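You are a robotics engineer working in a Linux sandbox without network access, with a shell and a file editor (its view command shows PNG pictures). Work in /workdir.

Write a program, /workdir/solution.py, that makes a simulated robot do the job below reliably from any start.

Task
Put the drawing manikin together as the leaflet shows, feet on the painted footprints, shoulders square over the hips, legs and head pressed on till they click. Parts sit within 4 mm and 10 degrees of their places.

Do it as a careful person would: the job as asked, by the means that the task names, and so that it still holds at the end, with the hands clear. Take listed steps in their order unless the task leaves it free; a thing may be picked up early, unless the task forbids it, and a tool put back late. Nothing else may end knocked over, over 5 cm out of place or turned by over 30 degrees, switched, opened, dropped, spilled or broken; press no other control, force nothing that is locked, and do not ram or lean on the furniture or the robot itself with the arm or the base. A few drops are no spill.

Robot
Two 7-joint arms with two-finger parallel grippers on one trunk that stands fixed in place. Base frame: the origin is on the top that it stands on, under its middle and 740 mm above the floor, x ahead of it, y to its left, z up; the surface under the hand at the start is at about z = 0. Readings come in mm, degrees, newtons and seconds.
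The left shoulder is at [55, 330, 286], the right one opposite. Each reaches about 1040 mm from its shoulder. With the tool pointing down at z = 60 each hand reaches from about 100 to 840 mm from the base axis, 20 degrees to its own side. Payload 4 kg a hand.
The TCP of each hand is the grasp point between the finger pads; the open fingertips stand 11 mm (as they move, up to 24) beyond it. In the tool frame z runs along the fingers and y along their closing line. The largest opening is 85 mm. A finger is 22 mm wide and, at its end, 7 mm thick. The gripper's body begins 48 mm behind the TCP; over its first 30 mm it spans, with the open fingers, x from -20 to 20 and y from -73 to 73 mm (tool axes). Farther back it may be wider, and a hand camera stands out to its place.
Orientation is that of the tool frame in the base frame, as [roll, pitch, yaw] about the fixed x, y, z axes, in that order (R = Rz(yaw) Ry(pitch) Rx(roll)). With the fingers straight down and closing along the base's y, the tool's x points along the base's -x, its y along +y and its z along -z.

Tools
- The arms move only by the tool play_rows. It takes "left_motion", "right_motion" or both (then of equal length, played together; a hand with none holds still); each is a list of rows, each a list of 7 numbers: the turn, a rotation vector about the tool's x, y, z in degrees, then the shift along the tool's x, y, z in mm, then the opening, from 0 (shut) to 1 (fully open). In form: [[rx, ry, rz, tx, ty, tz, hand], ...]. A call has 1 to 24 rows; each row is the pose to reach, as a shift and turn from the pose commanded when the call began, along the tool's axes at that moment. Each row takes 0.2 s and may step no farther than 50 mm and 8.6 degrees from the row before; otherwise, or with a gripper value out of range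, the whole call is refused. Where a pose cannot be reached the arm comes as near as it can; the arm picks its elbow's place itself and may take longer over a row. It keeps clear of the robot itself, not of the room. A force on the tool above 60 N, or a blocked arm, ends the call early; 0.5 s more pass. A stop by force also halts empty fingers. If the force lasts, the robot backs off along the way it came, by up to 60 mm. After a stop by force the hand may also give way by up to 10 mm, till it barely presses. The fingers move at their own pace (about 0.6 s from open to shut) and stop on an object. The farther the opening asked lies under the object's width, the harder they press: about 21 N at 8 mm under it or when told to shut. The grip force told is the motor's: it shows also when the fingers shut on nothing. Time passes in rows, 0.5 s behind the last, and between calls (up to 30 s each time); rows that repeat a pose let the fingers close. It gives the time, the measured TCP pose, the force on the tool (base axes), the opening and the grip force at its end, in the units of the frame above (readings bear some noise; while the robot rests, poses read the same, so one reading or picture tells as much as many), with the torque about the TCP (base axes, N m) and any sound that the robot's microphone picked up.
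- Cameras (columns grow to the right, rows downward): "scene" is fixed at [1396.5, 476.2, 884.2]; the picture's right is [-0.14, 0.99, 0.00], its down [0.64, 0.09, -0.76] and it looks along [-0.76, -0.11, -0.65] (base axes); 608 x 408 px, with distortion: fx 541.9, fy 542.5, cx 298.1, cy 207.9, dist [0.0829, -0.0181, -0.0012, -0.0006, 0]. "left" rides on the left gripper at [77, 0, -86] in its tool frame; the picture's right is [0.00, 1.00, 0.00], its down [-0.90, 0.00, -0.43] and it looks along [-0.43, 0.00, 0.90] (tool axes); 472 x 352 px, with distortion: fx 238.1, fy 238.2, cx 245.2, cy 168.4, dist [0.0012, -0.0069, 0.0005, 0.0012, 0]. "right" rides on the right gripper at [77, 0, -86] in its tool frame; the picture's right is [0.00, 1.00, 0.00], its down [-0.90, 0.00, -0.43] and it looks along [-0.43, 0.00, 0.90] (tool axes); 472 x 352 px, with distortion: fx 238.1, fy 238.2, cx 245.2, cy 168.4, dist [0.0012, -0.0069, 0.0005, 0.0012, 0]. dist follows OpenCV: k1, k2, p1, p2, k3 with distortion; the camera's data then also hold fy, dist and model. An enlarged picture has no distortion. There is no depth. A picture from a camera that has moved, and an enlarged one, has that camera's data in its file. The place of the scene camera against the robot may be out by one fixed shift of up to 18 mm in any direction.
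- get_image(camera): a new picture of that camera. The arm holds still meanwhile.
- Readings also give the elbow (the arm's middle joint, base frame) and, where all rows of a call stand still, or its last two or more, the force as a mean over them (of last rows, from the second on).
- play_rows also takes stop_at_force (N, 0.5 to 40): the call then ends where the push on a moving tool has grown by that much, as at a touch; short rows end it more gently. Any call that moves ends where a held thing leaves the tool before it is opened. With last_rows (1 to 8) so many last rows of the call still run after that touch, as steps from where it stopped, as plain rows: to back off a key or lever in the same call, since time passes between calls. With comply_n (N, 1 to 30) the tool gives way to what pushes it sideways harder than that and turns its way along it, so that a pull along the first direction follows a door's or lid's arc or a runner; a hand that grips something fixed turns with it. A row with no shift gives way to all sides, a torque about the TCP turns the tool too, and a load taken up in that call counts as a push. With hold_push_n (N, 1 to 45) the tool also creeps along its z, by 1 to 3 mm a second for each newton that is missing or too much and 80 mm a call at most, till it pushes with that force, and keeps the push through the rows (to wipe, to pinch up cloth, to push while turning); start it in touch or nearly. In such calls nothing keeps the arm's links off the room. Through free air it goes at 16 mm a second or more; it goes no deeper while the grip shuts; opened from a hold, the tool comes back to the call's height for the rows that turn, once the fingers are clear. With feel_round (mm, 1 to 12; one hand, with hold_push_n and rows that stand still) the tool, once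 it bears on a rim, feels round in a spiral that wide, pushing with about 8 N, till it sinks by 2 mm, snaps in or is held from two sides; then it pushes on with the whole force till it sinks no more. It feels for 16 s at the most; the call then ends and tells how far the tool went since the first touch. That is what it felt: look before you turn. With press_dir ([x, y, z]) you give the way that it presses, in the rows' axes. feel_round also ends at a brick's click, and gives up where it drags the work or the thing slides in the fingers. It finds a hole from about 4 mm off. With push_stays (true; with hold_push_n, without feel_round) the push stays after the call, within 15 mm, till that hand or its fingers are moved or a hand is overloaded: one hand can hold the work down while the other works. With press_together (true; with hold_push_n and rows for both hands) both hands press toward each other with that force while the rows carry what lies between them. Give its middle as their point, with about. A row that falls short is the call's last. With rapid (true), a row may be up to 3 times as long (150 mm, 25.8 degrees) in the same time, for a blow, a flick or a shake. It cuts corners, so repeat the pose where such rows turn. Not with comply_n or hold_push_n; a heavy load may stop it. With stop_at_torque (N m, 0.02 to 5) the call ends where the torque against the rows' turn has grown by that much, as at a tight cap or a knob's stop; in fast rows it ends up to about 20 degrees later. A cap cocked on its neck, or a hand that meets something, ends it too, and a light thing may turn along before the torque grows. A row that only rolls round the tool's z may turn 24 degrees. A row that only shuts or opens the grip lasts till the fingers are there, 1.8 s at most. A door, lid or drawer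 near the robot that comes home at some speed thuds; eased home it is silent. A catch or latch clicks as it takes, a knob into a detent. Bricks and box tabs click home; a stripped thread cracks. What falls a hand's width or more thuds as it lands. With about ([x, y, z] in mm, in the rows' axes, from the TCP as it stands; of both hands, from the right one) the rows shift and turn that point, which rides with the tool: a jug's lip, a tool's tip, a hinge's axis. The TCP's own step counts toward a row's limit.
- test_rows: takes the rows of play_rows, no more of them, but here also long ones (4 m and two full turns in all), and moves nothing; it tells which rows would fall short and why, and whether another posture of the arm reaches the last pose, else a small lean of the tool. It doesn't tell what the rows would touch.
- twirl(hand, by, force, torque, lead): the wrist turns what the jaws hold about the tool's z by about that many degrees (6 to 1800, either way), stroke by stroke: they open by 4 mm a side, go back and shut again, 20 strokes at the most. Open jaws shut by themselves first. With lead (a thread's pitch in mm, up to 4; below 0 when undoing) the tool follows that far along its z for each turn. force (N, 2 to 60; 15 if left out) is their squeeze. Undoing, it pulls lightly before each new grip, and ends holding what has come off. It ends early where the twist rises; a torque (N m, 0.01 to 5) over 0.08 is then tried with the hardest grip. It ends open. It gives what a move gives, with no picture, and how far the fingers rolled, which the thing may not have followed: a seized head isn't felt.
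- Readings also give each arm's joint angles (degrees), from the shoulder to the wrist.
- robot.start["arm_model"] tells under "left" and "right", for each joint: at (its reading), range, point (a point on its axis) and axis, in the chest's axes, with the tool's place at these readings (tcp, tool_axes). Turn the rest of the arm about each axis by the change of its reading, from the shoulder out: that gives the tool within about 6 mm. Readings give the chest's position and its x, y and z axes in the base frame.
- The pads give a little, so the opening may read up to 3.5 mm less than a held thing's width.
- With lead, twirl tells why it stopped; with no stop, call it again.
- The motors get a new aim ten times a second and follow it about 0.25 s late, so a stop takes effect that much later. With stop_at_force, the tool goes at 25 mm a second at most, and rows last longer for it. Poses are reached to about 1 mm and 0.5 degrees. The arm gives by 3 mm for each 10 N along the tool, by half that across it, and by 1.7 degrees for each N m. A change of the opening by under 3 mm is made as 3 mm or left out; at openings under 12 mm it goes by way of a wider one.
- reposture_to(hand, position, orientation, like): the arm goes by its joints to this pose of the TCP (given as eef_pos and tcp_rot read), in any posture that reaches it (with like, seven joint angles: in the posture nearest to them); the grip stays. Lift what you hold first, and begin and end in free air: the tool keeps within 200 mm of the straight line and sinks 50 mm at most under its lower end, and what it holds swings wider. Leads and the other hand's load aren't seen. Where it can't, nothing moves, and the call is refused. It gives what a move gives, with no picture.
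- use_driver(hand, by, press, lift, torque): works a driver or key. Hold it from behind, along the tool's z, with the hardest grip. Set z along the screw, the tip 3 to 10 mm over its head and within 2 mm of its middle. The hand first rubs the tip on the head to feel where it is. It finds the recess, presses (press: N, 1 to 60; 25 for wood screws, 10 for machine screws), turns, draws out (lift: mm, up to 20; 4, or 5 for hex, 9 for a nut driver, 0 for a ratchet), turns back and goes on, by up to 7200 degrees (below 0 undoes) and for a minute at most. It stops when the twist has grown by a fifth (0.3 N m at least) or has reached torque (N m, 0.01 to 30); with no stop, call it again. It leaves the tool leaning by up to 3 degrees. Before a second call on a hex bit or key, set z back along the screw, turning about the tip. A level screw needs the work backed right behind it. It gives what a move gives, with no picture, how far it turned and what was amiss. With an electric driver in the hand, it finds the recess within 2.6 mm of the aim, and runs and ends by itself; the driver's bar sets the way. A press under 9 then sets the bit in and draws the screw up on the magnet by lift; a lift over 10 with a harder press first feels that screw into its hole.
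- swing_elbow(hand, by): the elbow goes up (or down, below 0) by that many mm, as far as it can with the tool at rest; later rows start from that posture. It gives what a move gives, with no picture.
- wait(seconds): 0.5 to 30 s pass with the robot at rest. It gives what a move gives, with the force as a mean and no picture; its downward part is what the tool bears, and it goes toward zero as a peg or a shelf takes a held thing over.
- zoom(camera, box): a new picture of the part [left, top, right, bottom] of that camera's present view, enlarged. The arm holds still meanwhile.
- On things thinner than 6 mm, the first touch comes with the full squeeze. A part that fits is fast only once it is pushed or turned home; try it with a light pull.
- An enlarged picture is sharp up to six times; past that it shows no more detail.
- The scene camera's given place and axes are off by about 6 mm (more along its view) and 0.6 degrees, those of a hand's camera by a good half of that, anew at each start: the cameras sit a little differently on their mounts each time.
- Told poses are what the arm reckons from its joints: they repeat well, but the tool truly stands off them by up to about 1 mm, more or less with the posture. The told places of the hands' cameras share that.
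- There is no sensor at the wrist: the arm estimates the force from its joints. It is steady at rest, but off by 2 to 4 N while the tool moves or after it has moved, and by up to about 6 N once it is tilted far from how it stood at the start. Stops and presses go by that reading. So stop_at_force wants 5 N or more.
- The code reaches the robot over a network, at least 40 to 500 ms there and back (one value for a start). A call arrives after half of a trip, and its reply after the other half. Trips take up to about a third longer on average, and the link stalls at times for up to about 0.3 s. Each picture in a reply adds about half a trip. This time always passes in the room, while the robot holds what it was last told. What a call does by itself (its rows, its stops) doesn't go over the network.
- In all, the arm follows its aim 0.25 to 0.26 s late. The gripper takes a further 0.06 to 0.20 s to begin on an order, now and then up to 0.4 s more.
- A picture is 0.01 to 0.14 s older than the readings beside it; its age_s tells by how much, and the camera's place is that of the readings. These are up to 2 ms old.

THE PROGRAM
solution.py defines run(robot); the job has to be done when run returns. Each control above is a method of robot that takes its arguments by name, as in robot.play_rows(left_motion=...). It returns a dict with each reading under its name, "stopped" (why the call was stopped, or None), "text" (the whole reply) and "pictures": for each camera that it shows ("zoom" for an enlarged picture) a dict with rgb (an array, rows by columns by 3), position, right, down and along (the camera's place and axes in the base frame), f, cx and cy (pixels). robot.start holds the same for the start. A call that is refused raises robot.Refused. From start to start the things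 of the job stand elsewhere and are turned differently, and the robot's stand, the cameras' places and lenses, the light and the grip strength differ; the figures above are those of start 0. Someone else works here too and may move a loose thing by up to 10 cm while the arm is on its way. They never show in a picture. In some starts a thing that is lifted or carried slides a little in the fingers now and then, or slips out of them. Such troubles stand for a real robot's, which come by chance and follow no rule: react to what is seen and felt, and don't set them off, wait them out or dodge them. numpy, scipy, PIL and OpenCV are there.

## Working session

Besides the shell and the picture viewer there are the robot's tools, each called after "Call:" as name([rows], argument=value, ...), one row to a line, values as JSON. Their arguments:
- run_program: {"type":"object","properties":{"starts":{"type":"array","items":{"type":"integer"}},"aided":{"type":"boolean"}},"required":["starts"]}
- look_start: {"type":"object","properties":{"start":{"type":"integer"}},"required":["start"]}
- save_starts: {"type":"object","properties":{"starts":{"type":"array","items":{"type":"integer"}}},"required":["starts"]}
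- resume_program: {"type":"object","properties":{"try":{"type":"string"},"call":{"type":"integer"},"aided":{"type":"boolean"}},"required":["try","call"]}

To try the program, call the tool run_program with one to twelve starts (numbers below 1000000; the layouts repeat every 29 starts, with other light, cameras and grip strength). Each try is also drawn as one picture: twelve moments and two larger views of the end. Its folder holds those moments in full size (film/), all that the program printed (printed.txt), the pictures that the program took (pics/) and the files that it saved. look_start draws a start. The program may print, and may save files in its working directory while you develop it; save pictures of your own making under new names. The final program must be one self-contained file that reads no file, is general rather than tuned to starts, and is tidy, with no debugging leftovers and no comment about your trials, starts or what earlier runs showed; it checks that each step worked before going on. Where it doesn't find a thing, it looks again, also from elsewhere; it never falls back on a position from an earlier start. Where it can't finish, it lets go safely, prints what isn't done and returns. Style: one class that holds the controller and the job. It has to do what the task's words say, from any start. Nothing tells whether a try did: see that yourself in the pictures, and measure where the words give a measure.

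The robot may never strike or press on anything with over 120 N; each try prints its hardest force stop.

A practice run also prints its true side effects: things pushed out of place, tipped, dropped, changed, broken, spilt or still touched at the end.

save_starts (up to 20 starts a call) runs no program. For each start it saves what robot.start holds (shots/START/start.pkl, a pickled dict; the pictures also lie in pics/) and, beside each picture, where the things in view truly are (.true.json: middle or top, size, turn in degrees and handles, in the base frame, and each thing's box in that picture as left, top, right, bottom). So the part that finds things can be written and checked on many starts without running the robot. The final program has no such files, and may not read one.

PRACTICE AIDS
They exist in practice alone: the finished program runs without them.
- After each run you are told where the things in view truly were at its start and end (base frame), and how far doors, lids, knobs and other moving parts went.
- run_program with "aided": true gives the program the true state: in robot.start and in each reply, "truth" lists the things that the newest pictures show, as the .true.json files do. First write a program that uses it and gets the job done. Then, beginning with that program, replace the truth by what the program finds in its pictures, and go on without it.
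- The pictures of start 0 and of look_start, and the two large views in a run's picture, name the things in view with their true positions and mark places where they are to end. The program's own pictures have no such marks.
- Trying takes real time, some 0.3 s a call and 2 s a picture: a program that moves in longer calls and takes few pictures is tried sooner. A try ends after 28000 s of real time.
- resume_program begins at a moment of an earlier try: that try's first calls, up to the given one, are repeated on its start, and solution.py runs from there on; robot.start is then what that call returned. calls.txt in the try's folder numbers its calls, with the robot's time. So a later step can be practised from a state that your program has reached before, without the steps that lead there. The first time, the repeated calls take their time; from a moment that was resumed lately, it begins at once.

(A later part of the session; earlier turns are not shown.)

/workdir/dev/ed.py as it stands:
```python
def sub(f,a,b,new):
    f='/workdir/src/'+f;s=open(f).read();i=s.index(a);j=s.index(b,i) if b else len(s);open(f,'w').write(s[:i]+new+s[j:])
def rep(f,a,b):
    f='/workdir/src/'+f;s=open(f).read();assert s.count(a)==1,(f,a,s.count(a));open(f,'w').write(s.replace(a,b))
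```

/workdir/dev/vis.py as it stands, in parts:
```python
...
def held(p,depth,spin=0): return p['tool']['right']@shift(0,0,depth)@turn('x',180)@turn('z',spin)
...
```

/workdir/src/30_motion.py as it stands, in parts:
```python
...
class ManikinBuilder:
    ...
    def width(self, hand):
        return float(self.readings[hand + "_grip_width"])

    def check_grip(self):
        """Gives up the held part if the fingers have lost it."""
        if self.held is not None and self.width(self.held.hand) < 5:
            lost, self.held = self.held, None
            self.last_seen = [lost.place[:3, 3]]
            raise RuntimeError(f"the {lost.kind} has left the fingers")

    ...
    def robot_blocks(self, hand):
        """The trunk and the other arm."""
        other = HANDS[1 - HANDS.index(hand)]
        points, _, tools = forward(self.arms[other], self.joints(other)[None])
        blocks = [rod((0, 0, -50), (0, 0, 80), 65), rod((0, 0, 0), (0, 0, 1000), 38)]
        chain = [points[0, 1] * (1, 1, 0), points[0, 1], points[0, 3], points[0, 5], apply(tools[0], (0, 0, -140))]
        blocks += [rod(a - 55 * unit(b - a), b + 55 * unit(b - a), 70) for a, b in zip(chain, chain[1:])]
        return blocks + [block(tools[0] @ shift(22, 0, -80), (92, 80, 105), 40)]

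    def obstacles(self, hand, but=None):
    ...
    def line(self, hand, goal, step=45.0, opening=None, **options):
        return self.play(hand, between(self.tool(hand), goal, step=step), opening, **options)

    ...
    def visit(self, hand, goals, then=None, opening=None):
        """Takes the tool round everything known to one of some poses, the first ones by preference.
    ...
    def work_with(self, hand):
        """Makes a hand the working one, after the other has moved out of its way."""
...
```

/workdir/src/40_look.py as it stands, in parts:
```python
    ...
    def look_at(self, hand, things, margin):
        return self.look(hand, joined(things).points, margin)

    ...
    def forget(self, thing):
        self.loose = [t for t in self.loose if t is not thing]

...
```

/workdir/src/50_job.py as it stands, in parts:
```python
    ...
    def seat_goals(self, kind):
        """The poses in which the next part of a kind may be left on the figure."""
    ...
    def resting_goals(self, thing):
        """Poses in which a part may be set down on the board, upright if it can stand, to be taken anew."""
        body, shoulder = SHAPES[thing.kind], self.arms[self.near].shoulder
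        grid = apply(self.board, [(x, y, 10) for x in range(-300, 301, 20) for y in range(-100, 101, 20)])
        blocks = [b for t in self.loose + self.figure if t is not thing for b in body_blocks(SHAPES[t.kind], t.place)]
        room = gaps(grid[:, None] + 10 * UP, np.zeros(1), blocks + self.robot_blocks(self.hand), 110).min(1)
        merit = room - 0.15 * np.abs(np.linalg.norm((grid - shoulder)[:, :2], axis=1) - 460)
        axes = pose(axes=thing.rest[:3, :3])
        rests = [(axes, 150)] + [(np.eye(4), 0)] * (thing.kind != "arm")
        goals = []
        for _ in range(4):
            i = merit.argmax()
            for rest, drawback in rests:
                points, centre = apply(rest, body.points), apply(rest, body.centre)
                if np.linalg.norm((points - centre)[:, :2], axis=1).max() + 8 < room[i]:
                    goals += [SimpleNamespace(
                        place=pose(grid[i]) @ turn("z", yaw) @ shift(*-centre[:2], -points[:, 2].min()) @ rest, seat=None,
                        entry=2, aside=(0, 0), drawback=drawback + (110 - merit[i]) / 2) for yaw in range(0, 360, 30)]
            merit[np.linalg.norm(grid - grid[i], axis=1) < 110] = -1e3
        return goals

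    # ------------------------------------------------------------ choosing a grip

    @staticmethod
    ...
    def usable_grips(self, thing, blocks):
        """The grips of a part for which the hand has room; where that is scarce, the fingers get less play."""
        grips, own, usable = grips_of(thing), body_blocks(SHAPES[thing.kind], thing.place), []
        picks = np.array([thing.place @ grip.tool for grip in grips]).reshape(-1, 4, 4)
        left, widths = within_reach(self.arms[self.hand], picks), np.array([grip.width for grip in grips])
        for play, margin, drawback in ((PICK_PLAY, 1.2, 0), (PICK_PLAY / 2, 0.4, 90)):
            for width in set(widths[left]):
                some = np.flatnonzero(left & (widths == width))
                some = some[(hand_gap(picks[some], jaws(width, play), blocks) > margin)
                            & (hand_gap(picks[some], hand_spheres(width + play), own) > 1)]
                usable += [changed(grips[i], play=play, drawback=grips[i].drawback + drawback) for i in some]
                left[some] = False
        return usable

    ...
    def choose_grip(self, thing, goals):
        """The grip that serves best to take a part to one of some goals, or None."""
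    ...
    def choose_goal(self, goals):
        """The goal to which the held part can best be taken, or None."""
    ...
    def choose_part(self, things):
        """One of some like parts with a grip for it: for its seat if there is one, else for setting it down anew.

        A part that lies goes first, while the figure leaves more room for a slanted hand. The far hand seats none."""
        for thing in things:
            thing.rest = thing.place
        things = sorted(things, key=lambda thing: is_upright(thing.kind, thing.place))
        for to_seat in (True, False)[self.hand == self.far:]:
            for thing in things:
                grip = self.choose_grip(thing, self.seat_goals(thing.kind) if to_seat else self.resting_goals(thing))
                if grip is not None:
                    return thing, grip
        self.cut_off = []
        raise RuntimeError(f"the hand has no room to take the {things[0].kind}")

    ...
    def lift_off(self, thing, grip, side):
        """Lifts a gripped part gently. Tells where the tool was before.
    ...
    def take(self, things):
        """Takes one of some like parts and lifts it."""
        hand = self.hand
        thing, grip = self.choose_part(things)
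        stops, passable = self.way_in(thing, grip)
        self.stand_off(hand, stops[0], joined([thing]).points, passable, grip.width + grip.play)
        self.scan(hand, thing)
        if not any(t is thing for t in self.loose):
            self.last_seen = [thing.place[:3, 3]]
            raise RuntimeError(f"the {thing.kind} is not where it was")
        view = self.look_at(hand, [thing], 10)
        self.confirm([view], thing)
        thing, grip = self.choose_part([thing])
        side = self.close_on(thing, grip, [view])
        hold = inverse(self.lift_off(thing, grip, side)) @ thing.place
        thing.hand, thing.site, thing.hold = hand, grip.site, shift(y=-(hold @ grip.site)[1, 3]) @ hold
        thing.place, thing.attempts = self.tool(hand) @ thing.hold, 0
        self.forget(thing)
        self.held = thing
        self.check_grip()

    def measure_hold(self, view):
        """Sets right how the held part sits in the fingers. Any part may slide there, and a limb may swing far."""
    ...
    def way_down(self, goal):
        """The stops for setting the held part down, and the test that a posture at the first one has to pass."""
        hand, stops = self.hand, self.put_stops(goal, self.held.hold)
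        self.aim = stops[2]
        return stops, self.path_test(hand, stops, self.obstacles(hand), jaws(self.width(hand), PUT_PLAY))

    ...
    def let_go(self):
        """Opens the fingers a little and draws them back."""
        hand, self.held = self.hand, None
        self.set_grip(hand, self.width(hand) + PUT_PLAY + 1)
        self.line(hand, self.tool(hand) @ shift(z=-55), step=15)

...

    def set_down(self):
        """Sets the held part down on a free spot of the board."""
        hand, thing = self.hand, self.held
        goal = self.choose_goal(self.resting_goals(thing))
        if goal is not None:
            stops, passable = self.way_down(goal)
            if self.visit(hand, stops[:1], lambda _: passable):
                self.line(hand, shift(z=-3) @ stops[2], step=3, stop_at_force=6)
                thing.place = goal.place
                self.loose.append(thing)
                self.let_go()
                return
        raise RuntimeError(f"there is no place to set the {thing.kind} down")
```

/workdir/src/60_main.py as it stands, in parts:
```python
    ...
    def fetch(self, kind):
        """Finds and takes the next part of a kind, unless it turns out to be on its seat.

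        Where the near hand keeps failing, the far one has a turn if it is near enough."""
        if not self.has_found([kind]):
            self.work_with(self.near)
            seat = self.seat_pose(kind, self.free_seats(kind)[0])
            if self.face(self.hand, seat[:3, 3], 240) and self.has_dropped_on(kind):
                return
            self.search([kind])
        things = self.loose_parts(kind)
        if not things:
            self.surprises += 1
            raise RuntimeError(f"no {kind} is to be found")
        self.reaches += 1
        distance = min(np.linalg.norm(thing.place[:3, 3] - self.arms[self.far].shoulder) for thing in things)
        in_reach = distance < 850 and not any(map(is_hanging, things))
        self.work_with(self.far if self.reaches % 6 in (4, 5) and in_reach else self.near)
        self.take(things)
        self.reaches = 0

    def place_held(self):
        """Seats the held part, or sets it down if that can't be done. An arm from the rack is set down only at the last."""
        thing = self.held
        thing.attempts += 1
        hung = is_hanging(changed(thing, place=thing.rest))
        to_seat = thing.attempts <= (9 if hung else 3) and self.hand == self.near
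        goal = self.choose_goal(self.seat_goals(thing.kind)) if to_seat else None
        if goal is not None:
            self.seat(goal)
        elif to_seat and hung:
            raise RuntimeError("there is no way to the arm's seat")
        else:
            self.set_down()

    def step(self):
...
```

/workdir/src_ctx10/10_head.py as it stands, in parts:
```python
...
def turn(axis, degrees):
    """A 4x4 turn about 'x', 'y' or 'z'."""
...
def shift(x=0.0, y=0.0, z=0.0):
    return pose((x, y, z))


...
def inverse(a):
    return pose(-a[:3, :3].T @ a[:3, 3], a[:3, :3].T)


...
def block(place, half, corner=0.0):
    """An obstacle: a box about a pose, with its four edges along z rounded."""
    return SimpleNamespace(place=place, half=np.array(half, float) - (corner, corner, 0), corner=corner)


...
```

```bash
cd /workdir/dev; python3 - <<'E'
from ed import *
rep('30_motion.py',"""        return blocks + [block(tools[0] @ shift(22, 0, -80), (92, 80, 105), 40)]
""","""        return blocks + [block(tools[0] @ shift(z=-12), (22, 75, 38)), block(tools[0] @ shift(22, 0, -117), (92, 80, 69), 40)]
""")
rep('30_motion.py',"""    def check_grip(self):""","""    def is_gripping(self, hand):
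        return self.opening[hand] == 0 and self.width(hand) >= 5

    def check_grip(self):""")
rep('50_job.py',"""        body, shoulder = SHAPES[thing.kind], self.arms[self.near].shoulder
""","""        body, (hand, best_distance) = SHAPES[thing.kind], (self.far, 600) if thing.kind == "arm" else (self.near, 460)
""")
rep('50_job.py',"np.linalg.norm((grid - shoulder)[:, :2], axis=1) - 460)","np.linalg.norm((grid - self.arms[hand].shoulder)[:, :2], axis=1) - best_distance)")
rep('50_job.py',"""    # ------------------------------------------------------------ choosing a grip
""","""    def offering_goals(self):
        \"\"\"Poses between the two hands in which an arm may be held upright for the near one to take it.\"\"\"
        side = np.sign(self.arms[self.near].shoulder[1])
        return [SimpleNamespace(place=shift(x, side * y, 260) @ turn("z", yaw), entry=0, aside=(0, 0), drawback=0)
                for x, y in ((420, 100), (520, 100), (440, 0)) for yaw in range(0, 360, 30)]

    def is_offering(self, thing):
        \"\"\"Whether a part is one that the working hand has to pass on to the other.\"\"\"
        return thing.kind == "arm" and self.hand == self.far

    # ------------------------------------------------------------ choosing a grip
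""")
rep('50_job.py',"""        picks = np.array([thing.place @ grip.tool for grip in grips]).reshape(-1, 4, 4)
        left,""","""        if self.is_offering(thing):
            grips = [grip for grip in grips if grip.site[2, 3] < -50 and grip.tool[2, 0] < -0.9]
        picks = np.array([thing.place @ grip.tool for grip in grips]).reshape(-1, 4, 4)
        left,""")
rep('50_job.py',"""                grip = self.choose_grip(thing, self.seat_goals(thing.kind) if to_seat else self.resting_goals(thing))
""","""                if self.is_offering(thing):
                    goals = self.offering_goals()
                else:
                    goals = self.seat_goals(thing.kind) if to_seat else self.resting_goals(thing)
                grip = self.choose_grip(thing, goals)
""")
rep('50_job.py',"""        hold = inverse(self.lift_off(thing, grip, side)) @ thing.place
""","""        if hand == self.near and self.is_gripping(self.far):
            self.hand = self.far
            self.let_go()
            self.work_with(hand)
        hold = inverse(self.lift_off(thing, grip, side)) @ thing.place
""")
rep('50_job.py','''        """Takes one of some like parts and lifts it."""''','''        """Takes one of some like parts, from where it rests or from the far hand, and lifts it."""''')
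sub('50_job.py',"    def set_down(self):",None,'''    def carry_to(self, goals):
        """Carries the held part to just over one of some goals. Tells which, and the tool's pose for leaving it there."""
        goal = self.choose_goal(goals)
        if goal is not None:
            stops, passable = self.way_down(goal)
            if self.visit(self.hand, stops[:1], lambda _: passable):
                return goal, stops[2]
        raise RuntimeError(f"there is no place to take the {self.held.kind} to")

    def set_down(self):
        """Sets the held part down on a free spot of the board."""
        thing = self.held
        goal, tool = self.carry_to(self.resting_goals(thing))
        self.line(self.hand, shift(z=-3) @ tool, step=3, stop_at_force=6)
        thing.place = goal.place
        self.loose.append(thing)
        self.let_go()

    def hand_over(self):
        """Has the far hand hold an arm upright by the forearm, and the near one take it by the shoulder.

        An arm that lies on its side can't be gripped so that the fingers fit beside the chest."""
        thing, rest = self.held, self.held.rest
        self.carry_to(self.offering_goals())
        self.measure_hold(self.look_at(self.far, [thing], 10))
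        self.held, self.hand, self.cut_off = None, self.near, []
        self.loose.append(thing)
        try:
            self.take([thing])
        finally:
            if self.is_gripping(self.far):
                self.work_with(self.far)
                self.forget(thing)
                self.held, thing.rest = thing, rest
''')
sub('60_main.py',"        in_reach = distance < 850","        self.take(things)",'''        in_reach = distance < 850 and not any(map(is_hanging, things))
        far_turns = (1, 2) if kind == "arm" else (4, 5)
        self.work_with(self.far if self.reaches % 6 in far_turns and in_reach else self.near)
''')
rep('60_main.py',"Where the near hand keeps failing, the far one has a turn if it is near enough.","The far hand, if it is near enough, picks up an arm that lies, and has a turn where the near one keeps failing.")
rep('60_main.py',"""        elif to_seat and hung:
            raise RuntimeError("there is no way to the arm's seat")
""","""        elif to_seat and hung:
            raise RuntimeError("there is no way to the arm's seat")
        elif self.is_offering(thing) and thing.attempts <= 3:
            self.hand_over()
""")
E
sed -n 46,130p fake.py | cut -c1-260
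```

```text
        for h in HANDS: s.put(h,np.array(s.r[h+'_joint angles'],float),0)
    def ground(s,p): return 10.*(np.abs(apply(inverse(s.board),p)[...,:2])<(380,150)).all(-1)
    def guess(s,t):
        k=kind_of(t)
        if k not in PARTS or t['tilt']<8 or t['tilt']>170: return true_pose(t)
        b=SHAPES[k];mid=(b.points.min(0)+b.points.max(0))/2;ext=np.diff(t['foot_top_z'])[0]
        R=min(rest_poses(k),key=lambda R:abs(np.degrees(np.arccos(R[2,2].clip(-1,1)))-t['tilt'])+abs(np.ptp(apply(R,b.points)[:,2])-ext))
        R=turn('z',t['yaw'])@pose(axes=R[:3,:3])@pose(-mid);return settled(b,pose(t['centre'])@R,s.ground)
    def scatter(s,t,near,r):
        b=SHAPES[t.kind];rests=[R for R in rest_poses(t.kind) if abs(R[2,2])<.9]
        for _ in range(500):
            P=settled(b,pose(near*(1,1,0)+[*s.rng.uniform(-r,r,2),10])@turn('z',s.rng.uniform(0,15))@rests[s.rng.integers(len(rests))],s.ground)
            sp=body_spheres(b,P);y=apply(inverse(s.board),sp[:,:3])[:,1]
            if y.max()<150 and y.min()>-220 and gaps(sp[None,:,:3],sp[:,3],[x for o in s.things if o is not t and o.kind not in('board','leaflet') for x in body_blocks(SHAPES[o.kind],o.place)]).min()>3: break
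        t.place=P;print('FAKE scatter',t.kind,(inverse(s.board)@P)[:3,3],'up',P[2,:3])
    def T(s,h): return forward(s.arms[h],np.array([s.r[h+'_joint angles']],float))[2][0]
    def put(s,h,q,dt):
        s.r[h+'_joint angles']=q;T=s.T(h);s.r[h+'_eef_pos']=T[:3,3];s.r[h+'_tcp_rot']=Rotation.from_matrix(T[:3,:3]).as_euler('xyz',degrees=True)
        if s.held and s.held[0]==h: s.held[1].place=T@s.held[2]
        s.r['clock']=round(s.r['clock']+dt,1);s.r['text']=s.text;s.text='';return dict(s.r)
    def seat_of(s,t,tol=2.5):
        for seat in PARTS[t.kind].seats:
            for same in symmetries(t.kind):
                d=inverse(s.plinth@seat)@t.place@same
                if np.hypot(*d[:2,3])<tol and d[2,2]>.99 and -12<d[2,3]<PARTS[t.kind].entry and (PARTS[t.kind].spins>2 or abs(heading(d))<12): return s.plinth@seat@turn('z',heading(d))@inverse(same),d
    def bump(s,h,q):
        sp=hand_spheres(s.r[h+'_grip_width']);P=apply(forward(s.arms[h],q)[2][0],sp[:,:3])
        for t in s.things:
            if not(s.held and s.held[1] is t) and t.kind not in('leaflet',) and s.r[h+'_grip_width']>1:
                g=gaps(P[None],sp[:,3],body_blocks(SHAPES[t.kind],t.place),5).min()
                if g<-1.5: print('FAKE BUMP',t.kind,round(g,1))
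    def play_rows(s,**k):
        h='left' if 'left_motion' in k else 'right';q=np.array(s.r[h+'_joint angles'],float)[None];T=forward(s.arms[h],q)[2][0];rows=k[h+'_motion'];prev=np.eye(4)
        assert 1<=len(rows)<=24
        for r in rows:
            D=pose(r[3:6],Rotation.from_rotvec(r[:3],degrees=True).as_matrix());d,a=apart(D,prev);assert d<=50 and a<=8.6,(d,a);prev=D
            q=approach(s.arms[h],q,T@D)[0]
        w=rows[-1][6]*85
        if s.held and s.held[0]==h:
            t=s.held[1]
            if w>s.r[h+'_grip_width']+1: s.put(h,q[0],0);s.release();s.r[h+'_grip_width']=w
            elif t.kind in s.slip and len(rows)>2 and apart(T,T@prev)[0]>60: s.slip.remove(t.kind);s.put(h,q[0],0);s.held=None;s.scatter(t,t.place[:3,3],100);s.r[h+'_grip_width']=0
            elif 'hold_push_n' in k and PARTS[t.kind].clicks and s.seat_of(t): s.text='heard: snap'
        else:
            if w==0 and s.r[h+'_grip_width']>1:
                for t in s.things:
                    if t.kind not in PARTS: continue
                    H=inverse(T)@t.place;P=apply(H,surface(t.kind));tip=fingertip(25);P=P[(np.abs(P[:,0])<11)&(P[:,2]<tip)&(P[:,2]>tip-38)&(np.abs(P[:,1])<s.r[h+'_grip_width']/2)]
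                    if len(P): w=np.ptp(P[:,1])-.7;s.held=(h,t,shift(y=-(P[:,1].max()+P[:,1].min())/2)@H);break
            s.r[h+'_grip_width']=w
        s.bump(h,q);return s.put(h,q[0],.2*len(rows)+.8)
    def release(s):
        t=s.held[1];s.held=None;f=s.seat_of(t)
        if f: t.place=f[0];print('FAKE seated',t.kind,f[1][:3,3],round(heading(f[1]),1))
        else: t.place=settled(SHAPES[t.kind],t.place,s.ground);print('FAKE set down',t.kind,(inverse(s.board)@t.place)[:3,3],t.place[2,:3])
    def reposture_to(s,hand,like,**k):
        s.repost+=1;return s.put(hand,np.array(like),1+np.abs(np.array(like)-s.r[hand+'_joint angles']).max()/17)
    def zoom(s,camera,box):
        p=s.start['pictures'][camera];size=(472,351) if camera!='scene' else (608,408);z=min(size[0]/(box[2]-box[0]),size[1]/(box[3]-box[1]),20);c=np.array([box[0]+box[2],box[1]+box[3]])/2
        C=s.T(camera)@CAMERA_MOUNT if camera!='scene' else squared(pose(p['position'],np.c_[p['right'],p['down'],p['along']]))
        pic=dict(f=p['f']*z,cx=size[0]/2+(p['cx']-c[0])*z,cy=size[1]/2+(p['cy']-c[1])*z,position=C[:3,3],right=C[:3,0],down=C[:3,1],along=C[:3,2])
        items=[(SHAPES[t.kind],t.place) for t in s.things]+[(f(s.r[h+'_grip_width']),s.T(h)) for h in HANDS for f in(finger_pads,finger_links)]
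        pic['rgb']=render(items,C,pic['f'],(pic['cx'],pic['cy']),size);s.r['clock']=round(s.r['clock']+.3,1)
        return {'pictures':{'zoom':pic}}
_S={}
def surface(kind):
    if kind not in _S:
        rng=np.random.default_rng(0);out=[]
        for p in SHAPES[kind].pieces:
            F=p.points[ConvexHull(p.points).simplices];w=rng.dirichlet((1,1,1),(len(F),12));out.append((w@F).reshape(-1,3))
        _S[kind]=np.vstack(out)
    return _S[kind]
if __name__=='__main__':
    opt=dict(a.split('=') for a in sys.argv[2:]);F=Fake(int(sys.argv[1]),opt.get('slip','').split(','),[a for a in opt.get('lying','').split(',') if a],int(opt.get('seed',0)))
    os.chdir('/tmp');b=Logged(F);t0=time.time()
    try: b.build()
    finally: b.save()
    print('FAKE END clock',F.r['clock'],'cpu',round(time.time()-t0),'seated',sum(bool(F.seat_of(t)) for t in F.things if t.kind in PARTS))
```

```bash
cd /workdir; ls; wc -l src/*.py dev/*.py; cat dev/driver.py
```

```text
dev
pics
runs
shots
solution.py
src
src_ctx10
src_ctx4
src_ctx5
src_ctx6
src_ctx8
src_ctx9
start0
   354 src/10_head.py
   168 src/15_shapes.py
    78 src/17_parts.py
   202 src/20_vision.py
   170 src/25_detect.py
   440 src/30_motion.py
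   299 src/40_look.py
   420 src/50_job.py
   231 src/60_main.py
    61 dev/base.py
    33 dev/bench.py
    49 dev/blind.py
     2 dev/build.py
    24 dev/d2.py
    21 dev/driver.py
     4 dev/ed.py
    55 dev/exp.py
   123 dev/fake.py
    15 dev/holdset.py
    27 dev/holdtest.py
    19 dev/kin0.py
     9 dev/look.py
    14 dev/rectify.py
     8 dev/sheet.py
    13 dev/show.py
    12 dev/starts.py
    14 dev/state.py
   126 dev/vis.py
  2991 total
import sys; sys.path.insert(0,'/workdir/dev')
import exp
from exp import *
NF=8
def run(robot):
    out=sys.stdout;f=open('detail.txt','w',buffering=1)
    class Tee:
        def write(s,t):
            f.write(t)
            if t.startswith(('Trying','Giving','The ')): out.write(t[:110]+'\n')
        def flush(s): pass
    sys.stdout=Tee()
    class Short(Logged):
        def step(s):
            if len(s.failed_aims)>=NF: s.wedged=True;raise RuntimeError('enough')
            super().step()
    b=Short(robot)
    try: b.build()
    except Exception: traceback.print_exc(file=f);raise
    finally:
        b.save();sys.stdout=out;print('clock',b.readings['clock'])
```

```bash
cd /workdir; cat src/50_job.py
```

```text
    # ------------------------------------------------------------ where a part may go

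    def support(self, kind):
        """The parts of the figure that show where the seats of a kind are."""
        return [t for t in self.figure if t.kind in PARTS[kind].rests_on]

    def seat_pose(self, kind, seat):
        carrier = self.support(kind)[0]
        return carrier.place @ inverse(carrier.seat) @ seat

    def free_seats(self, kind):
        return [seat for seat in PARTS[kind].seats if not any(t.seat is seat for t in self.figure)]

    def seat_goals(self, kind):
        """The poses in which the next part of a kind may be left on the figure."""
        goals = []
        for seat in self.free_seats(kind):
            place = self.seat_pose(kind, seat)
            aside = 12 * unit((place @ inverse(seat))[:2, :2] @ seat[:2, 3])
            goals += [SimpleNamespace(place=place @ shift(z=drop) @ same, seat=seat, entry=PARTS[kind].entry - drop,
                                      aside=aside, drawback=8 * drop)
                      for drop in PARTS[kind].drops for same in symmetries(kind)]
        return goals

    def resting_goals(self, thing):
        """Poses in which a part may be set down on the board, upright if it can stand, to be taken anew."""
        body, (hand, best_distance) = SHAPES[thing.kind], (self.far, 600) if thing.kind == "arm" else (self.near, 460)
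        grid = apply(self.board, [(x, y, 10) for x in range(-300, 301, 20) for y in range(-100, 101, 20)])
        blocks = [b for t in self.loose + self.figure if t is not thing for b in body_blocks(SHAPES[t.kind], t.place)]
        room = gaps(grid[:, None] + 10 * UP, np.zeros(1), blocks + self.robot_blocks(self.hand), 110).min(1)
        merit = room - 0.15 * np.abs(np.linalg.norm((grid - self.arms[hand].shoulder)[:, :2], axis=1) - best_distance)
        axes = pose(axes=thing.rest[:3, :3])
        rests = [(axes, 150)] + [(np.eye(4), 0)] * (thing.kind != "arm")
        goals = []
        for _ in range(4):
            i = merit.argmax()
            for rest, drawback in rests:
                points, centre = apply(rest, body.points), apply(rest, body.centre)
                if np.linalg.norm((points - centre)[:, :2], axis=1).max() + 8 < room[i]:
                    goals += [SimpleNamespace(
                        place=pose(grid[i]) @ turn("z", yaw) @ shift(*-centre[:2], -points[:, 2].min()) @ rest, seat=None,
                        entry=2, aside=(0, 0), drawback=drawback + (110 - merit[i]) / 2) for yaw in range(0, 360, 30)]
            merit[np.linalg.norm(grid - grid[i], axis=1) < 110] = -1e3
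        return goals

    def offering_goals(self):
        """Poses between the two hands in which an arm may be held upright for the near one to take it."""
        side = np.sign(self.arms[self.near].shoulder[1])
        return [SimpleNamespace(place=shift(x, side * y, 260) @ turn("z", yaw), entry=0, aside=(0, 0), drawback=0)
                for x, y in ((420, 100), (520, 100), (440, 0)) for yaw in range(0, 360, 30)]

    def is_offering(self, thing):
        """Whether a part is one that the working hand has to pass on to the other."""
        return thing.kind == "arm" and self.hand == self.far

    # ------------------------------------------------------------ choosing a grip

    @staticmethod
    def pick_stops(grip):
        """The tool's poses before, at and after taking a part."""
        return [grip @ shift(z=-70), grip, shift(z=35) @ grip]

    @staticmethod
    def put_stops(goal, hold):
        """The tool's poses before, just above, at and after setting a part down."""
        tool = goal.place @ inverse(hold)
        above = shift(z=goal.entry + 4) @ tool
        return [shift(*goal.aside, 22) @ above, above, tool, tool @ shift(z=-55)]

    def usable_grips(self, thing, blocks):
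        """The grips of a part for which the hand has room; where that is scarce, the fingers get less play."""
        grips, own, usable = grips_of(thing), body_blocks(SHAPES[thing.kind], thing.place), []
        if self.is_offering(thing):
            grips = [grip for grip in grips if grip.site[2, 3] < -50 and grip.tool[2, 0] < -0.9]
        picks = np.array([thing.place @ grip.tool for grip in grips]).reshape(-1, 4, 4)
        left, widths = within_reach(self.arms[self.hand], picks), np.array([grip.width for grip in grips])
        for play, margin, drawback in ((PICK_PLAY, 1.2, 0), (PICK_PLAY / 2, 0.4, 90)):
            for width in set(widths[left]):
                some = np.flatnonzero(left & (widths == width))
                some = some[(hand_gap(picks[some], jaws(width, play), blocks) > margin)
                            & (hand_gap(picks[some], hand_spheres(width + play), own) > 1)]
                usable += [changed(grips[i], play=play, drawback=grips[i].drawback + drawback) for i in some]
                left[some] = False
        return usable

    def misgivings(self, tools):
        """A cost for tool poses that are like those of failed attempts."""
        return sum(60 * ((np.linalg.norm(tools[..., :3, 3] - aim[:3, 3], axis=-1) < 25) & (turning(tools, aim) < 25))
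                   for aim in self.failed_aims)

    def pairings(self, thing, goals, blocks):
        """Grips and goals at which the hand has room, with their costs, cheapest first."""
        grips = self.usable_grips(thing, blocks)
        if not grips or not goals:
            return
        tools, widths = np.array([grip.tool for grip in grips]), np.array([grip.width for grip in grips])
        picks, puts = thing.place @ tools, np.array([goal.place for goal in goals])[None] @ tools[:, None]
        costs = np.array([grip.drawback for grip in grips]) + tilt(picks) + turning(self.tool(self.hand), picks) / 10
        costs = costs[:, None] + 1.3 * tilt(puts) + turning(picks[:, None], puts) / 10 + [goal.drawback for goal in goals]
        costs += self.misgivings(picks[:, None]) + self.misgivings(puts)
        order = np.argsort(costs, None)
        order = order[((tilt(puts) < 93) & within_reach(self.arms[self.hand], puts)).ravel()[order]]
        for first in range(0, min(len(order), 60000), 1500):
            i, j = np.unravel_index(order[first:first + 1500], costs.shape)
            free = np.zeros(len(i), bool)
            for width in set(widths[i]):
                some = widths[i] == width
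                free[some] = hand_gap(puts[i[some], j[some]], jaws(width, PUT_PLAY), blocks) > 0.8
            yield from ((costs[a, b], grips[a], goals[b]) for a, b in zip(i[free], j[free]))

    def entries(self, stops, blocks, spheres):
        """The postures at the first of some poses from which rows lead through the rest.

        Those are left out whose upper arm stands as in a posture to which no way was found."""
        hand = self.hand
        joints = postures(self.arms[hand], stops[0]) if hand_gap(np.array(stops), spheres, blocks).min() > 0.3 else []
        if len(joints) and self.cut_off:
            joints = joints[cdist(joints[:, :3:2], self.cut_off, "chebyshev").min(1) > 20]
        return joints[self.path_test(hand, stops, blocks, spheres)(joints)] if len(joints) else []

    def choose_grip(self, thing, goals):
        """The grip that serves best to take a part to one of some goals, or None."""
        blocks, now, known = self.obstacles(self.hand, but=thing), self.joints(self.hand)[None] * JOINT_COSTS, {}

        def weighted_entries(stops, spheres):
            key = np.round(stops[1], 1).tobytes()
            if key not in known:
                known[key] = np.reshape(self.entries(stops, blocks, spheres), (-1, 7)) * JOINT_COSTS
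            return known[key]

        best, tried = None, 0
        for cost, grip, goal in self.pairings(thing, goals, blocks):
            if len(known) > 900 or (best is not None and (cost >= best.cost or tried > 60)):
                break
            first = weighted_entries(self.pick_stops(thing.place @ grip.tool), jaws(grip.width, grip.play))
            then = len(first) and weighted_entries(self.put_stops(goal, inverse(grip.tool)), jaws(grip.width, PUT_PLAY))
            if len(first) and len(then):
                cost += (cdist(first, now, "chebyshev") + cdist(first, then, "chebyshev")).min()
                cost += 40 / min(len(first), len(then))
                tried += 1
                if best is None or cost < best.cost:
                    best = changed(grip, cost=cost)
        return best

    def choose_goal(self, goals):
        """The goal to which the held part can best be taken, or None."""
        hand, best, least = self.hand, None, np.inf
        blocks, spheres = self.obstacles(hand), jaws(self.width(hand), PUT_PLAY)
        for goal in goals:
            stops = self.put_stops(goal, self.held.hold)
            cost = 1.3 * tilt(stops[0]) + goal.drawback + self.misgivings(stops[2])
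            joints = self.entries(stops, blocks, spheres) if cost < least and tilt(stops[0]) < 105 else []
            if len(joints):
                cost += np.abs((joints - self.joints(hand)) * JOINT_COSTS).max(1).min() + 40 / len(joints)
                if cost < least:
                    best, least = goal, cost
        if best is None:
            self.cut_off = []
        return best

    def choose_part(self, things):
        """One of some like parts with a grip for it: for its seat if there is one, else for setting it down anew.

        A part that lies goes first, while the figure leaves more room for a slanted hand. The far hand seats none."""
        for thing in things:
            thing.rest = thing.place
        things = sorted(things, key=lambda thing: is_upright(thing.kind, thing.place))
        for to_seat in (True, False)[self.hand == self.far:]:
            for thing in things:
                if self.is_offering(thing):
                    goals = self.offering_goals()
                else:
                    goals = self.seat_goals(thing.kind) if to_seat else self.resting_goals(thing)
                grip = self.choose_grip(thing, goals)
                if grip is not None:
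                    return thing, grip
        self.cut_off = []
        raise RuntimeError(f"the hand has no room to take the {things[0].kind}")

    # ------------------------------------------------------------ taking a part

    def set_roll(self, views, thing):
        """Turns a limb about its length to where the views show its foot or hook, if that is elsewhere."""
        views, axis = self.amid(views, [thing]), shift(x=PARTS[thing.kind].sites[0][0])
        rolls = np.arange(-180, 180, 4)
        places = [thing.place @ axis @ turn("z", roll) @ inverse(axis) for roll in rolls]
        best = np.argmax([evidence(views, SHAPES[thing.kind], place) for place in places] + 15 * (np.abs(rolls) < 15))
        if abs(rolls[best]) > 15:
            thing.place = places[best]

    def confirm(self, views, thing):
        """Sets a resting thing's place right from views of it."""
        pivot = pose(apply(thing.place, SHAPES[thing.kind].centre))
        upright = abs(thing.place[2, 2]) > 0.99 and thing.kind != "arm"
        doubt = (2.3, 2.3, 0.8, 0.2, 0.2, 5) if upright else (3, 3, 1.2, 3, 3, 4)
        moved, share = self.measure(views, [thing], pivot, doubt, 5)
        if share < (0.3 if is_hanging(thing) else 0.42):
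            self.forget(thing)
            self.last_seen = [thing.place[:3, 3]]
            raise RuntimeError(f"the {thing.kind} is not where it was")
        thing.place = moved @ thing.place
        if thing.kind in LIMBS and not is_hanging(thing):
            self.set_roll(views, thing)

    def way_in(self, thing, grip):
        """The stops for taking a part, and the test that a posture at the first one has to pass."""
        stops = self.pick_stops(thing.place @ grip.tool)
        self.aim = stops[1]
        return stops, self.path_test(self.hand, stops, self.obstacles(self.hand, but=thing), jaws(grip.width, grip.play))

    def close_on(self, thing, grip, views):
        """Brings the fingers round a part, after one more look at it, and shuts them.

        Tells to which side, along their closing line, the part has drawn the tool."""
        hand, opening = self.hand, grip.width + grip.play
        stops, passable = self.way_in(thing, grip)
        if not self.visit(hand, stops[:1], lambda _: passable, opening):
            raise RuntimeError(f"the hand can't get at the {thing.kind}")
        self.confirm(views + [self.look_at(hand, [thing], 10)], thing)
        if turning(thing.place @ grip.tool, stops[1]) > 15:
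            raise RuntimeError(f"the {thing.kind} is turned otherwise than it seemed")
        stops = self.pick_stops(thing.place @ grip.tool)
        path = between(self.tool(hand), stops[1] @ shift(z=-55), step=5)
        self.play(hand, path + between(path[-1], stops[1], step=5), stop_at_force=9)
        arrived = self.tool(hand)
        if apart(arrived, stops[1])[0] > 3:
            self.line(hand, stops[0], step=20)
            raise RuntimeError(f"the hand met something on its way to the {thing.kind}")
        self.set_grip(hand, 0)
        if not -5 < self.width(hand) - grip.width < 2.5:
            self.set_grip(hand, opening)
            self.line(hand, stops[0], step=20)
            raise RuntimeError(f"the fingers missed the {thing.kind}")
        return np.copysign(1, (inverse(arrived) @ self.tool(hand))[1, 3])

    def lift_off(self, thing, grip, side):
        """Lifts a gripped part gently. Tells where the tool was before.

        A hook binds in its slot if it is gripped off centre; then the fingers take it anew, a little to one side."""
        hand, first = self.hand, self.tool(self.hand)
        for aside in (0, 2, -2, 3.5, -3.5):
            if aside:
                self.play(hand, [first @ shift(y=side * aside)] * 3, stop_at_force=9)
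                self.set_grip(hand, 0)
            gripped = self.tool(hand)
            self.play(hand, [shift(z=z) @ gripped for z in (*range(1, 12), *range(12, 37, 3))], stop_at_force=7)
            if self.tool(hand)[2, 3] > gripped[2, 3] + 11 or self.width(hand) < 5:
                return gripped
            self.set_grip(hand, grip.width + grip.play)
        self.line(hand, first @ shift(z=-70), step=20)
        raise RuntimeError(f"the {thing.kind} doesn't come free")

    def take(self, things):
        """Takes one of some like parts, from where it rests or from the far hand, and lifts it."""
        hand = self.hand
        thing, grip = self.choose_part(things)
        stops, passable = self.way_in(thing, grip)
        self.stand_off(hand, stops[0], joined([thing]).points, passable, grip.width + grip.play)
        self.scan(hand, thing)
        if not any(t is thing for t in self.loose):
            self.last_seen = [thing.place[:3, 3]]
            raise RuntimeError(f"the {thing.kind} is not where it was")
        view = self.look_at(hand, [thing], 10)
        self.confirm([view], thing)
        thing, grip = self.choose_part([thing])
        side = self.close_on(thing, grip, [view])
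        if hand == self.near and self.is_gripping(self.far):
            self.hand = self.far
            self.let_go()
            self.work_with(hand)
        hold = inverse(self.lift_off(thing, grip, side)) @ thing.place
        thing.hand, thing.site, thing.hold = hand, grip.site, shift(y=-(hold @ grip.site)[1, 3]) @ hold
        thing.place, thing.attempts = self.tool(hand) @ thing.hold, 0
        self.forget(thing)
        self.held = thing
        self.check_grip()

    def measure_hold(self, view):
        """Sets right how the held part sits in the fingers. Any part may slide there, and a limb may swing far."""
        thing, tool = self.held, self.tool(self.hand)
        views, body = self.amid([view], [thing]), joined([thing])
        pivot, swing = pose((thing.place @ thing.site)[:3, 3], tool[:3, :3]), 4 if PARTS[thing.kind].spins <= 2 else 0.7
        little, much = (3, 0.4, 1, 1, swing, 3), (5, 0.4, 4, 2, 3 * swing, 8)
        swung = [pivot @ turn("y", angle) @ inverse(pivot) for angle in range(-39, 40, 6) if thing.kind in LIMBS]
        best, most = None, 0.3
        for doubt, reach, starts in ((little, 1.5, []), (little, 3, []), (much, 3, []), (much, 4, swung)):
            if most < (0.55 if starts else 0.72):
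                moved, share = best_fit(views, body, pivot, doubt, reach, 0.8, starts)
                if share > most + 0.08:
                    best, most = moved, share
        if best is None:
            raise RuntimeError(f"can't tell how the {thing.kind} sits in the fingers")
        thing.place = best @ thing.place
        thing.hold = inverse(tool) @ thing.place

    # ------------------------------------------------------------ putting a part down

    def seat_points(self, kind, seat):
        """The points of the figure that show best where a seat is."""
        points = joined(self.support(kind)).points
        return points[points[:, 2] > self.seat_pose(kind, seat)[2, 3] - 40]

    def move_figure(self, first, moved):
        """Notes a motion of a part of the figure, and of all that has been put on since."""
        for thing in self.figure[[t is first for t in self.figure].index(True):]:
            thing.place = moved @ thing.place

    def measure_seat(self, views, kind, seat):
        """Sets the figure's place right from views of the parts that carry a seat. Tells by what motion.

        All views together give the height; the last one, from where the hand is now, has the last word."""
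        support, before, seen = self.support(kind), self.seat_pose(kind, seat), False
        for some, doubt in [(views, (3, 3, 0.7, 0.3, 0.3, 3)), (views[-1:], (0.7, 0.7, 0.2, 0.1, 0.1, 1))][:len(views)]:
            moved, share = self.measure(some, support, self.seat_pose(kind, seat), doubt)
            if share > 0.45:
                self.move_figure(support[0], moved)
                seen = True
        self.surprises = 0 if seen else self.surprises + 1
        if not seen:
            raise RuntimeError(f"the seat of the {kind} is not where it was")
        return self.seat_pose(kind, seat) @ inverse(before)

    def way_down(self, goal):
        """The stops for setting the held part down, and the test that a posture at the first one has to pass."""
        hand, stops = self.hand, self.put_stops(goal, self.held.hold)
        self.aim = stops[2]
        return stops, self.path_test(hand, stops, self.obstacles(hand), jaws(self.width(hand), PUT_PLAY))

    def bring_over(self, goal):
        """Carries the held part to just over its seat, measuring both from two sides."""
        hand, thing, views = self.hand, self.held, []
        stops, passable = self.way_down(goal)
        self.stand_off(hand, stops[0], self.seat_points(thing.kind, goal.seat), passable)
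        for there in (False, True):
            stops, passable = self.way_down(goal)
            if there and not self.visit(hand, stops[:1], lambda _: passable):
                raise RuntimeError(f"the {thing.kind} can't be brought to its place")
            self.measure_hold(self.look_at(hand, [thing], 10))
            views.append(self.look(hand, self.seat_points(thing.kind, goal.seat), 10))
            goal.place = self.measure_seat(views, thing.kind, goal.seat) @ goal.place

    def press(self, force, path, **options):
        """Presses straight down while the tool follows a path."""
        self.play(self.hand, path, hold_push_n=force, press_dir=(-self.tool(self.hand)[2, :3]).tolist(), **options)

    def work_down(self, base, height):
        """Feels round with a gripped part that has stuck, and rocks it about its base, till the tool is at a height."""
        hand, base = self.hand, apply(inverse(self.tool(self.hand)), base)
        if self.tool(hand)[2, 3] > height:
            self.press(11, [self.tool(hand)] * 2, feel_round=4)
        if self.tool(hand)[2, 3] > height:
            self.press(11, [self.tool(hand) @ pose(base) @ turn("y", angle) @ pose(-base)
                            for angle in 6 * np.sin(np.radians(np.arange(0, 361, 20)))])

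    def insert(self, goal):
        """Lowers the held part onto its seat, feeling for the way in if it has to, and presses it on if it clicks."""
        hand, thing, clicks = self.hand, self.held, self.clicks
        stops, snug = self.put_stops(goal, thing.hold), PARTS[thing.kind].clicks
        self.play(hand, between(self.tool(hand), stops[1], step=5) + [stops[1]], stop_at_force=8)
        self.line(hand, shift(z=-1) @ stops[2], step=2, stop_at_force=7)
        self.work_down(thing.place[:3, 3], stops[2][2, 3] + (goal.entry - 2.5 if snug else 3))
        if self.tool(hand)[2, 3] > stops[2][2, 3] + goal.entry - (2.5 if snug else 4.5):
            self.line(hand, stops[0], step=10)
            raise RuntimeError(f"the {thing.kind} doesn't go onto its seat")
        for force in (22, 26, 32):
            if snug and self.clicks == clicks and self.tool(hand)[2, 3] > stops[2][2, 3] - 4:
                self.press(force, [self.tool(hand)] * 5)
        thing.clicked, thing.pressed = self.clicks > clicks, False

    def let_go(self):
        """Opens the fingers a little and draws them back."""
        hand, self.held = self.hand, None
        self.set_grip(hand, self.width(hand) + PUT_PLAY + 1)
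        self.line(hand, self.tool(hand) @ shift(z=-55), step=15)

    def seat(self, goal):
        """Puts the held part on the figure."""
        thing = self.held
        self.bring_over(goal)
        self.insert(goal)
        thing.seat, thing.place = goal.seat, self.seat_pose(thing.kind, goal.seat)
        self.figure.append(thing)
        self.unchecked = thing
        self.let_go()

    def carry_to(self, goals):
        """Carries the held part to just over one of some goals. Tells which, and the tool's pose for leaving it there."""
        goal = self.choose_goal(goals)
        if goal is not None:
            stops, passable = self.way_down(goal)
            if self.visit(self.hand, stops[:1], lambda _: passable):
                return goal, stops[2]
        raise RuntimeError(f"there is no place to take the {self.held.kind} to")

    def set_down(self):
        """Sets the held part down on a free spot of the board."""
        thing = self.held
        goal, tool = self.carry_to(self.resting_goals(thing))
        self.line(self.hand, shift(z=-3) @ tool, step=3, stop_at_force=6)
        thing.place = goal.place
        self.loose.append(thing)
        self.let_go()

    def hand_over(self):
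        """Has the far hand hold an arm upright by the forearm, and the near one take it by the shoulder.

        An arm that lies on its side can't be gripped so that the fingers fit beside the chest."""
        thing, rest = self.held, self.held.rest
        self.carry_to(self.offering_goals())
        self.measure_hold(self.look_at(self.far, [thing], 10))
        self.held, self.hand, self.cut_off = None, self.near, []
        self.loose.append(thing)
        try:
            self.take([thing])
        finally:
            if self.is_gripping(self.far):
                self.work_with(self.far)
                self.forget(thing)
                self.held, thing.rest = thing, rest
```

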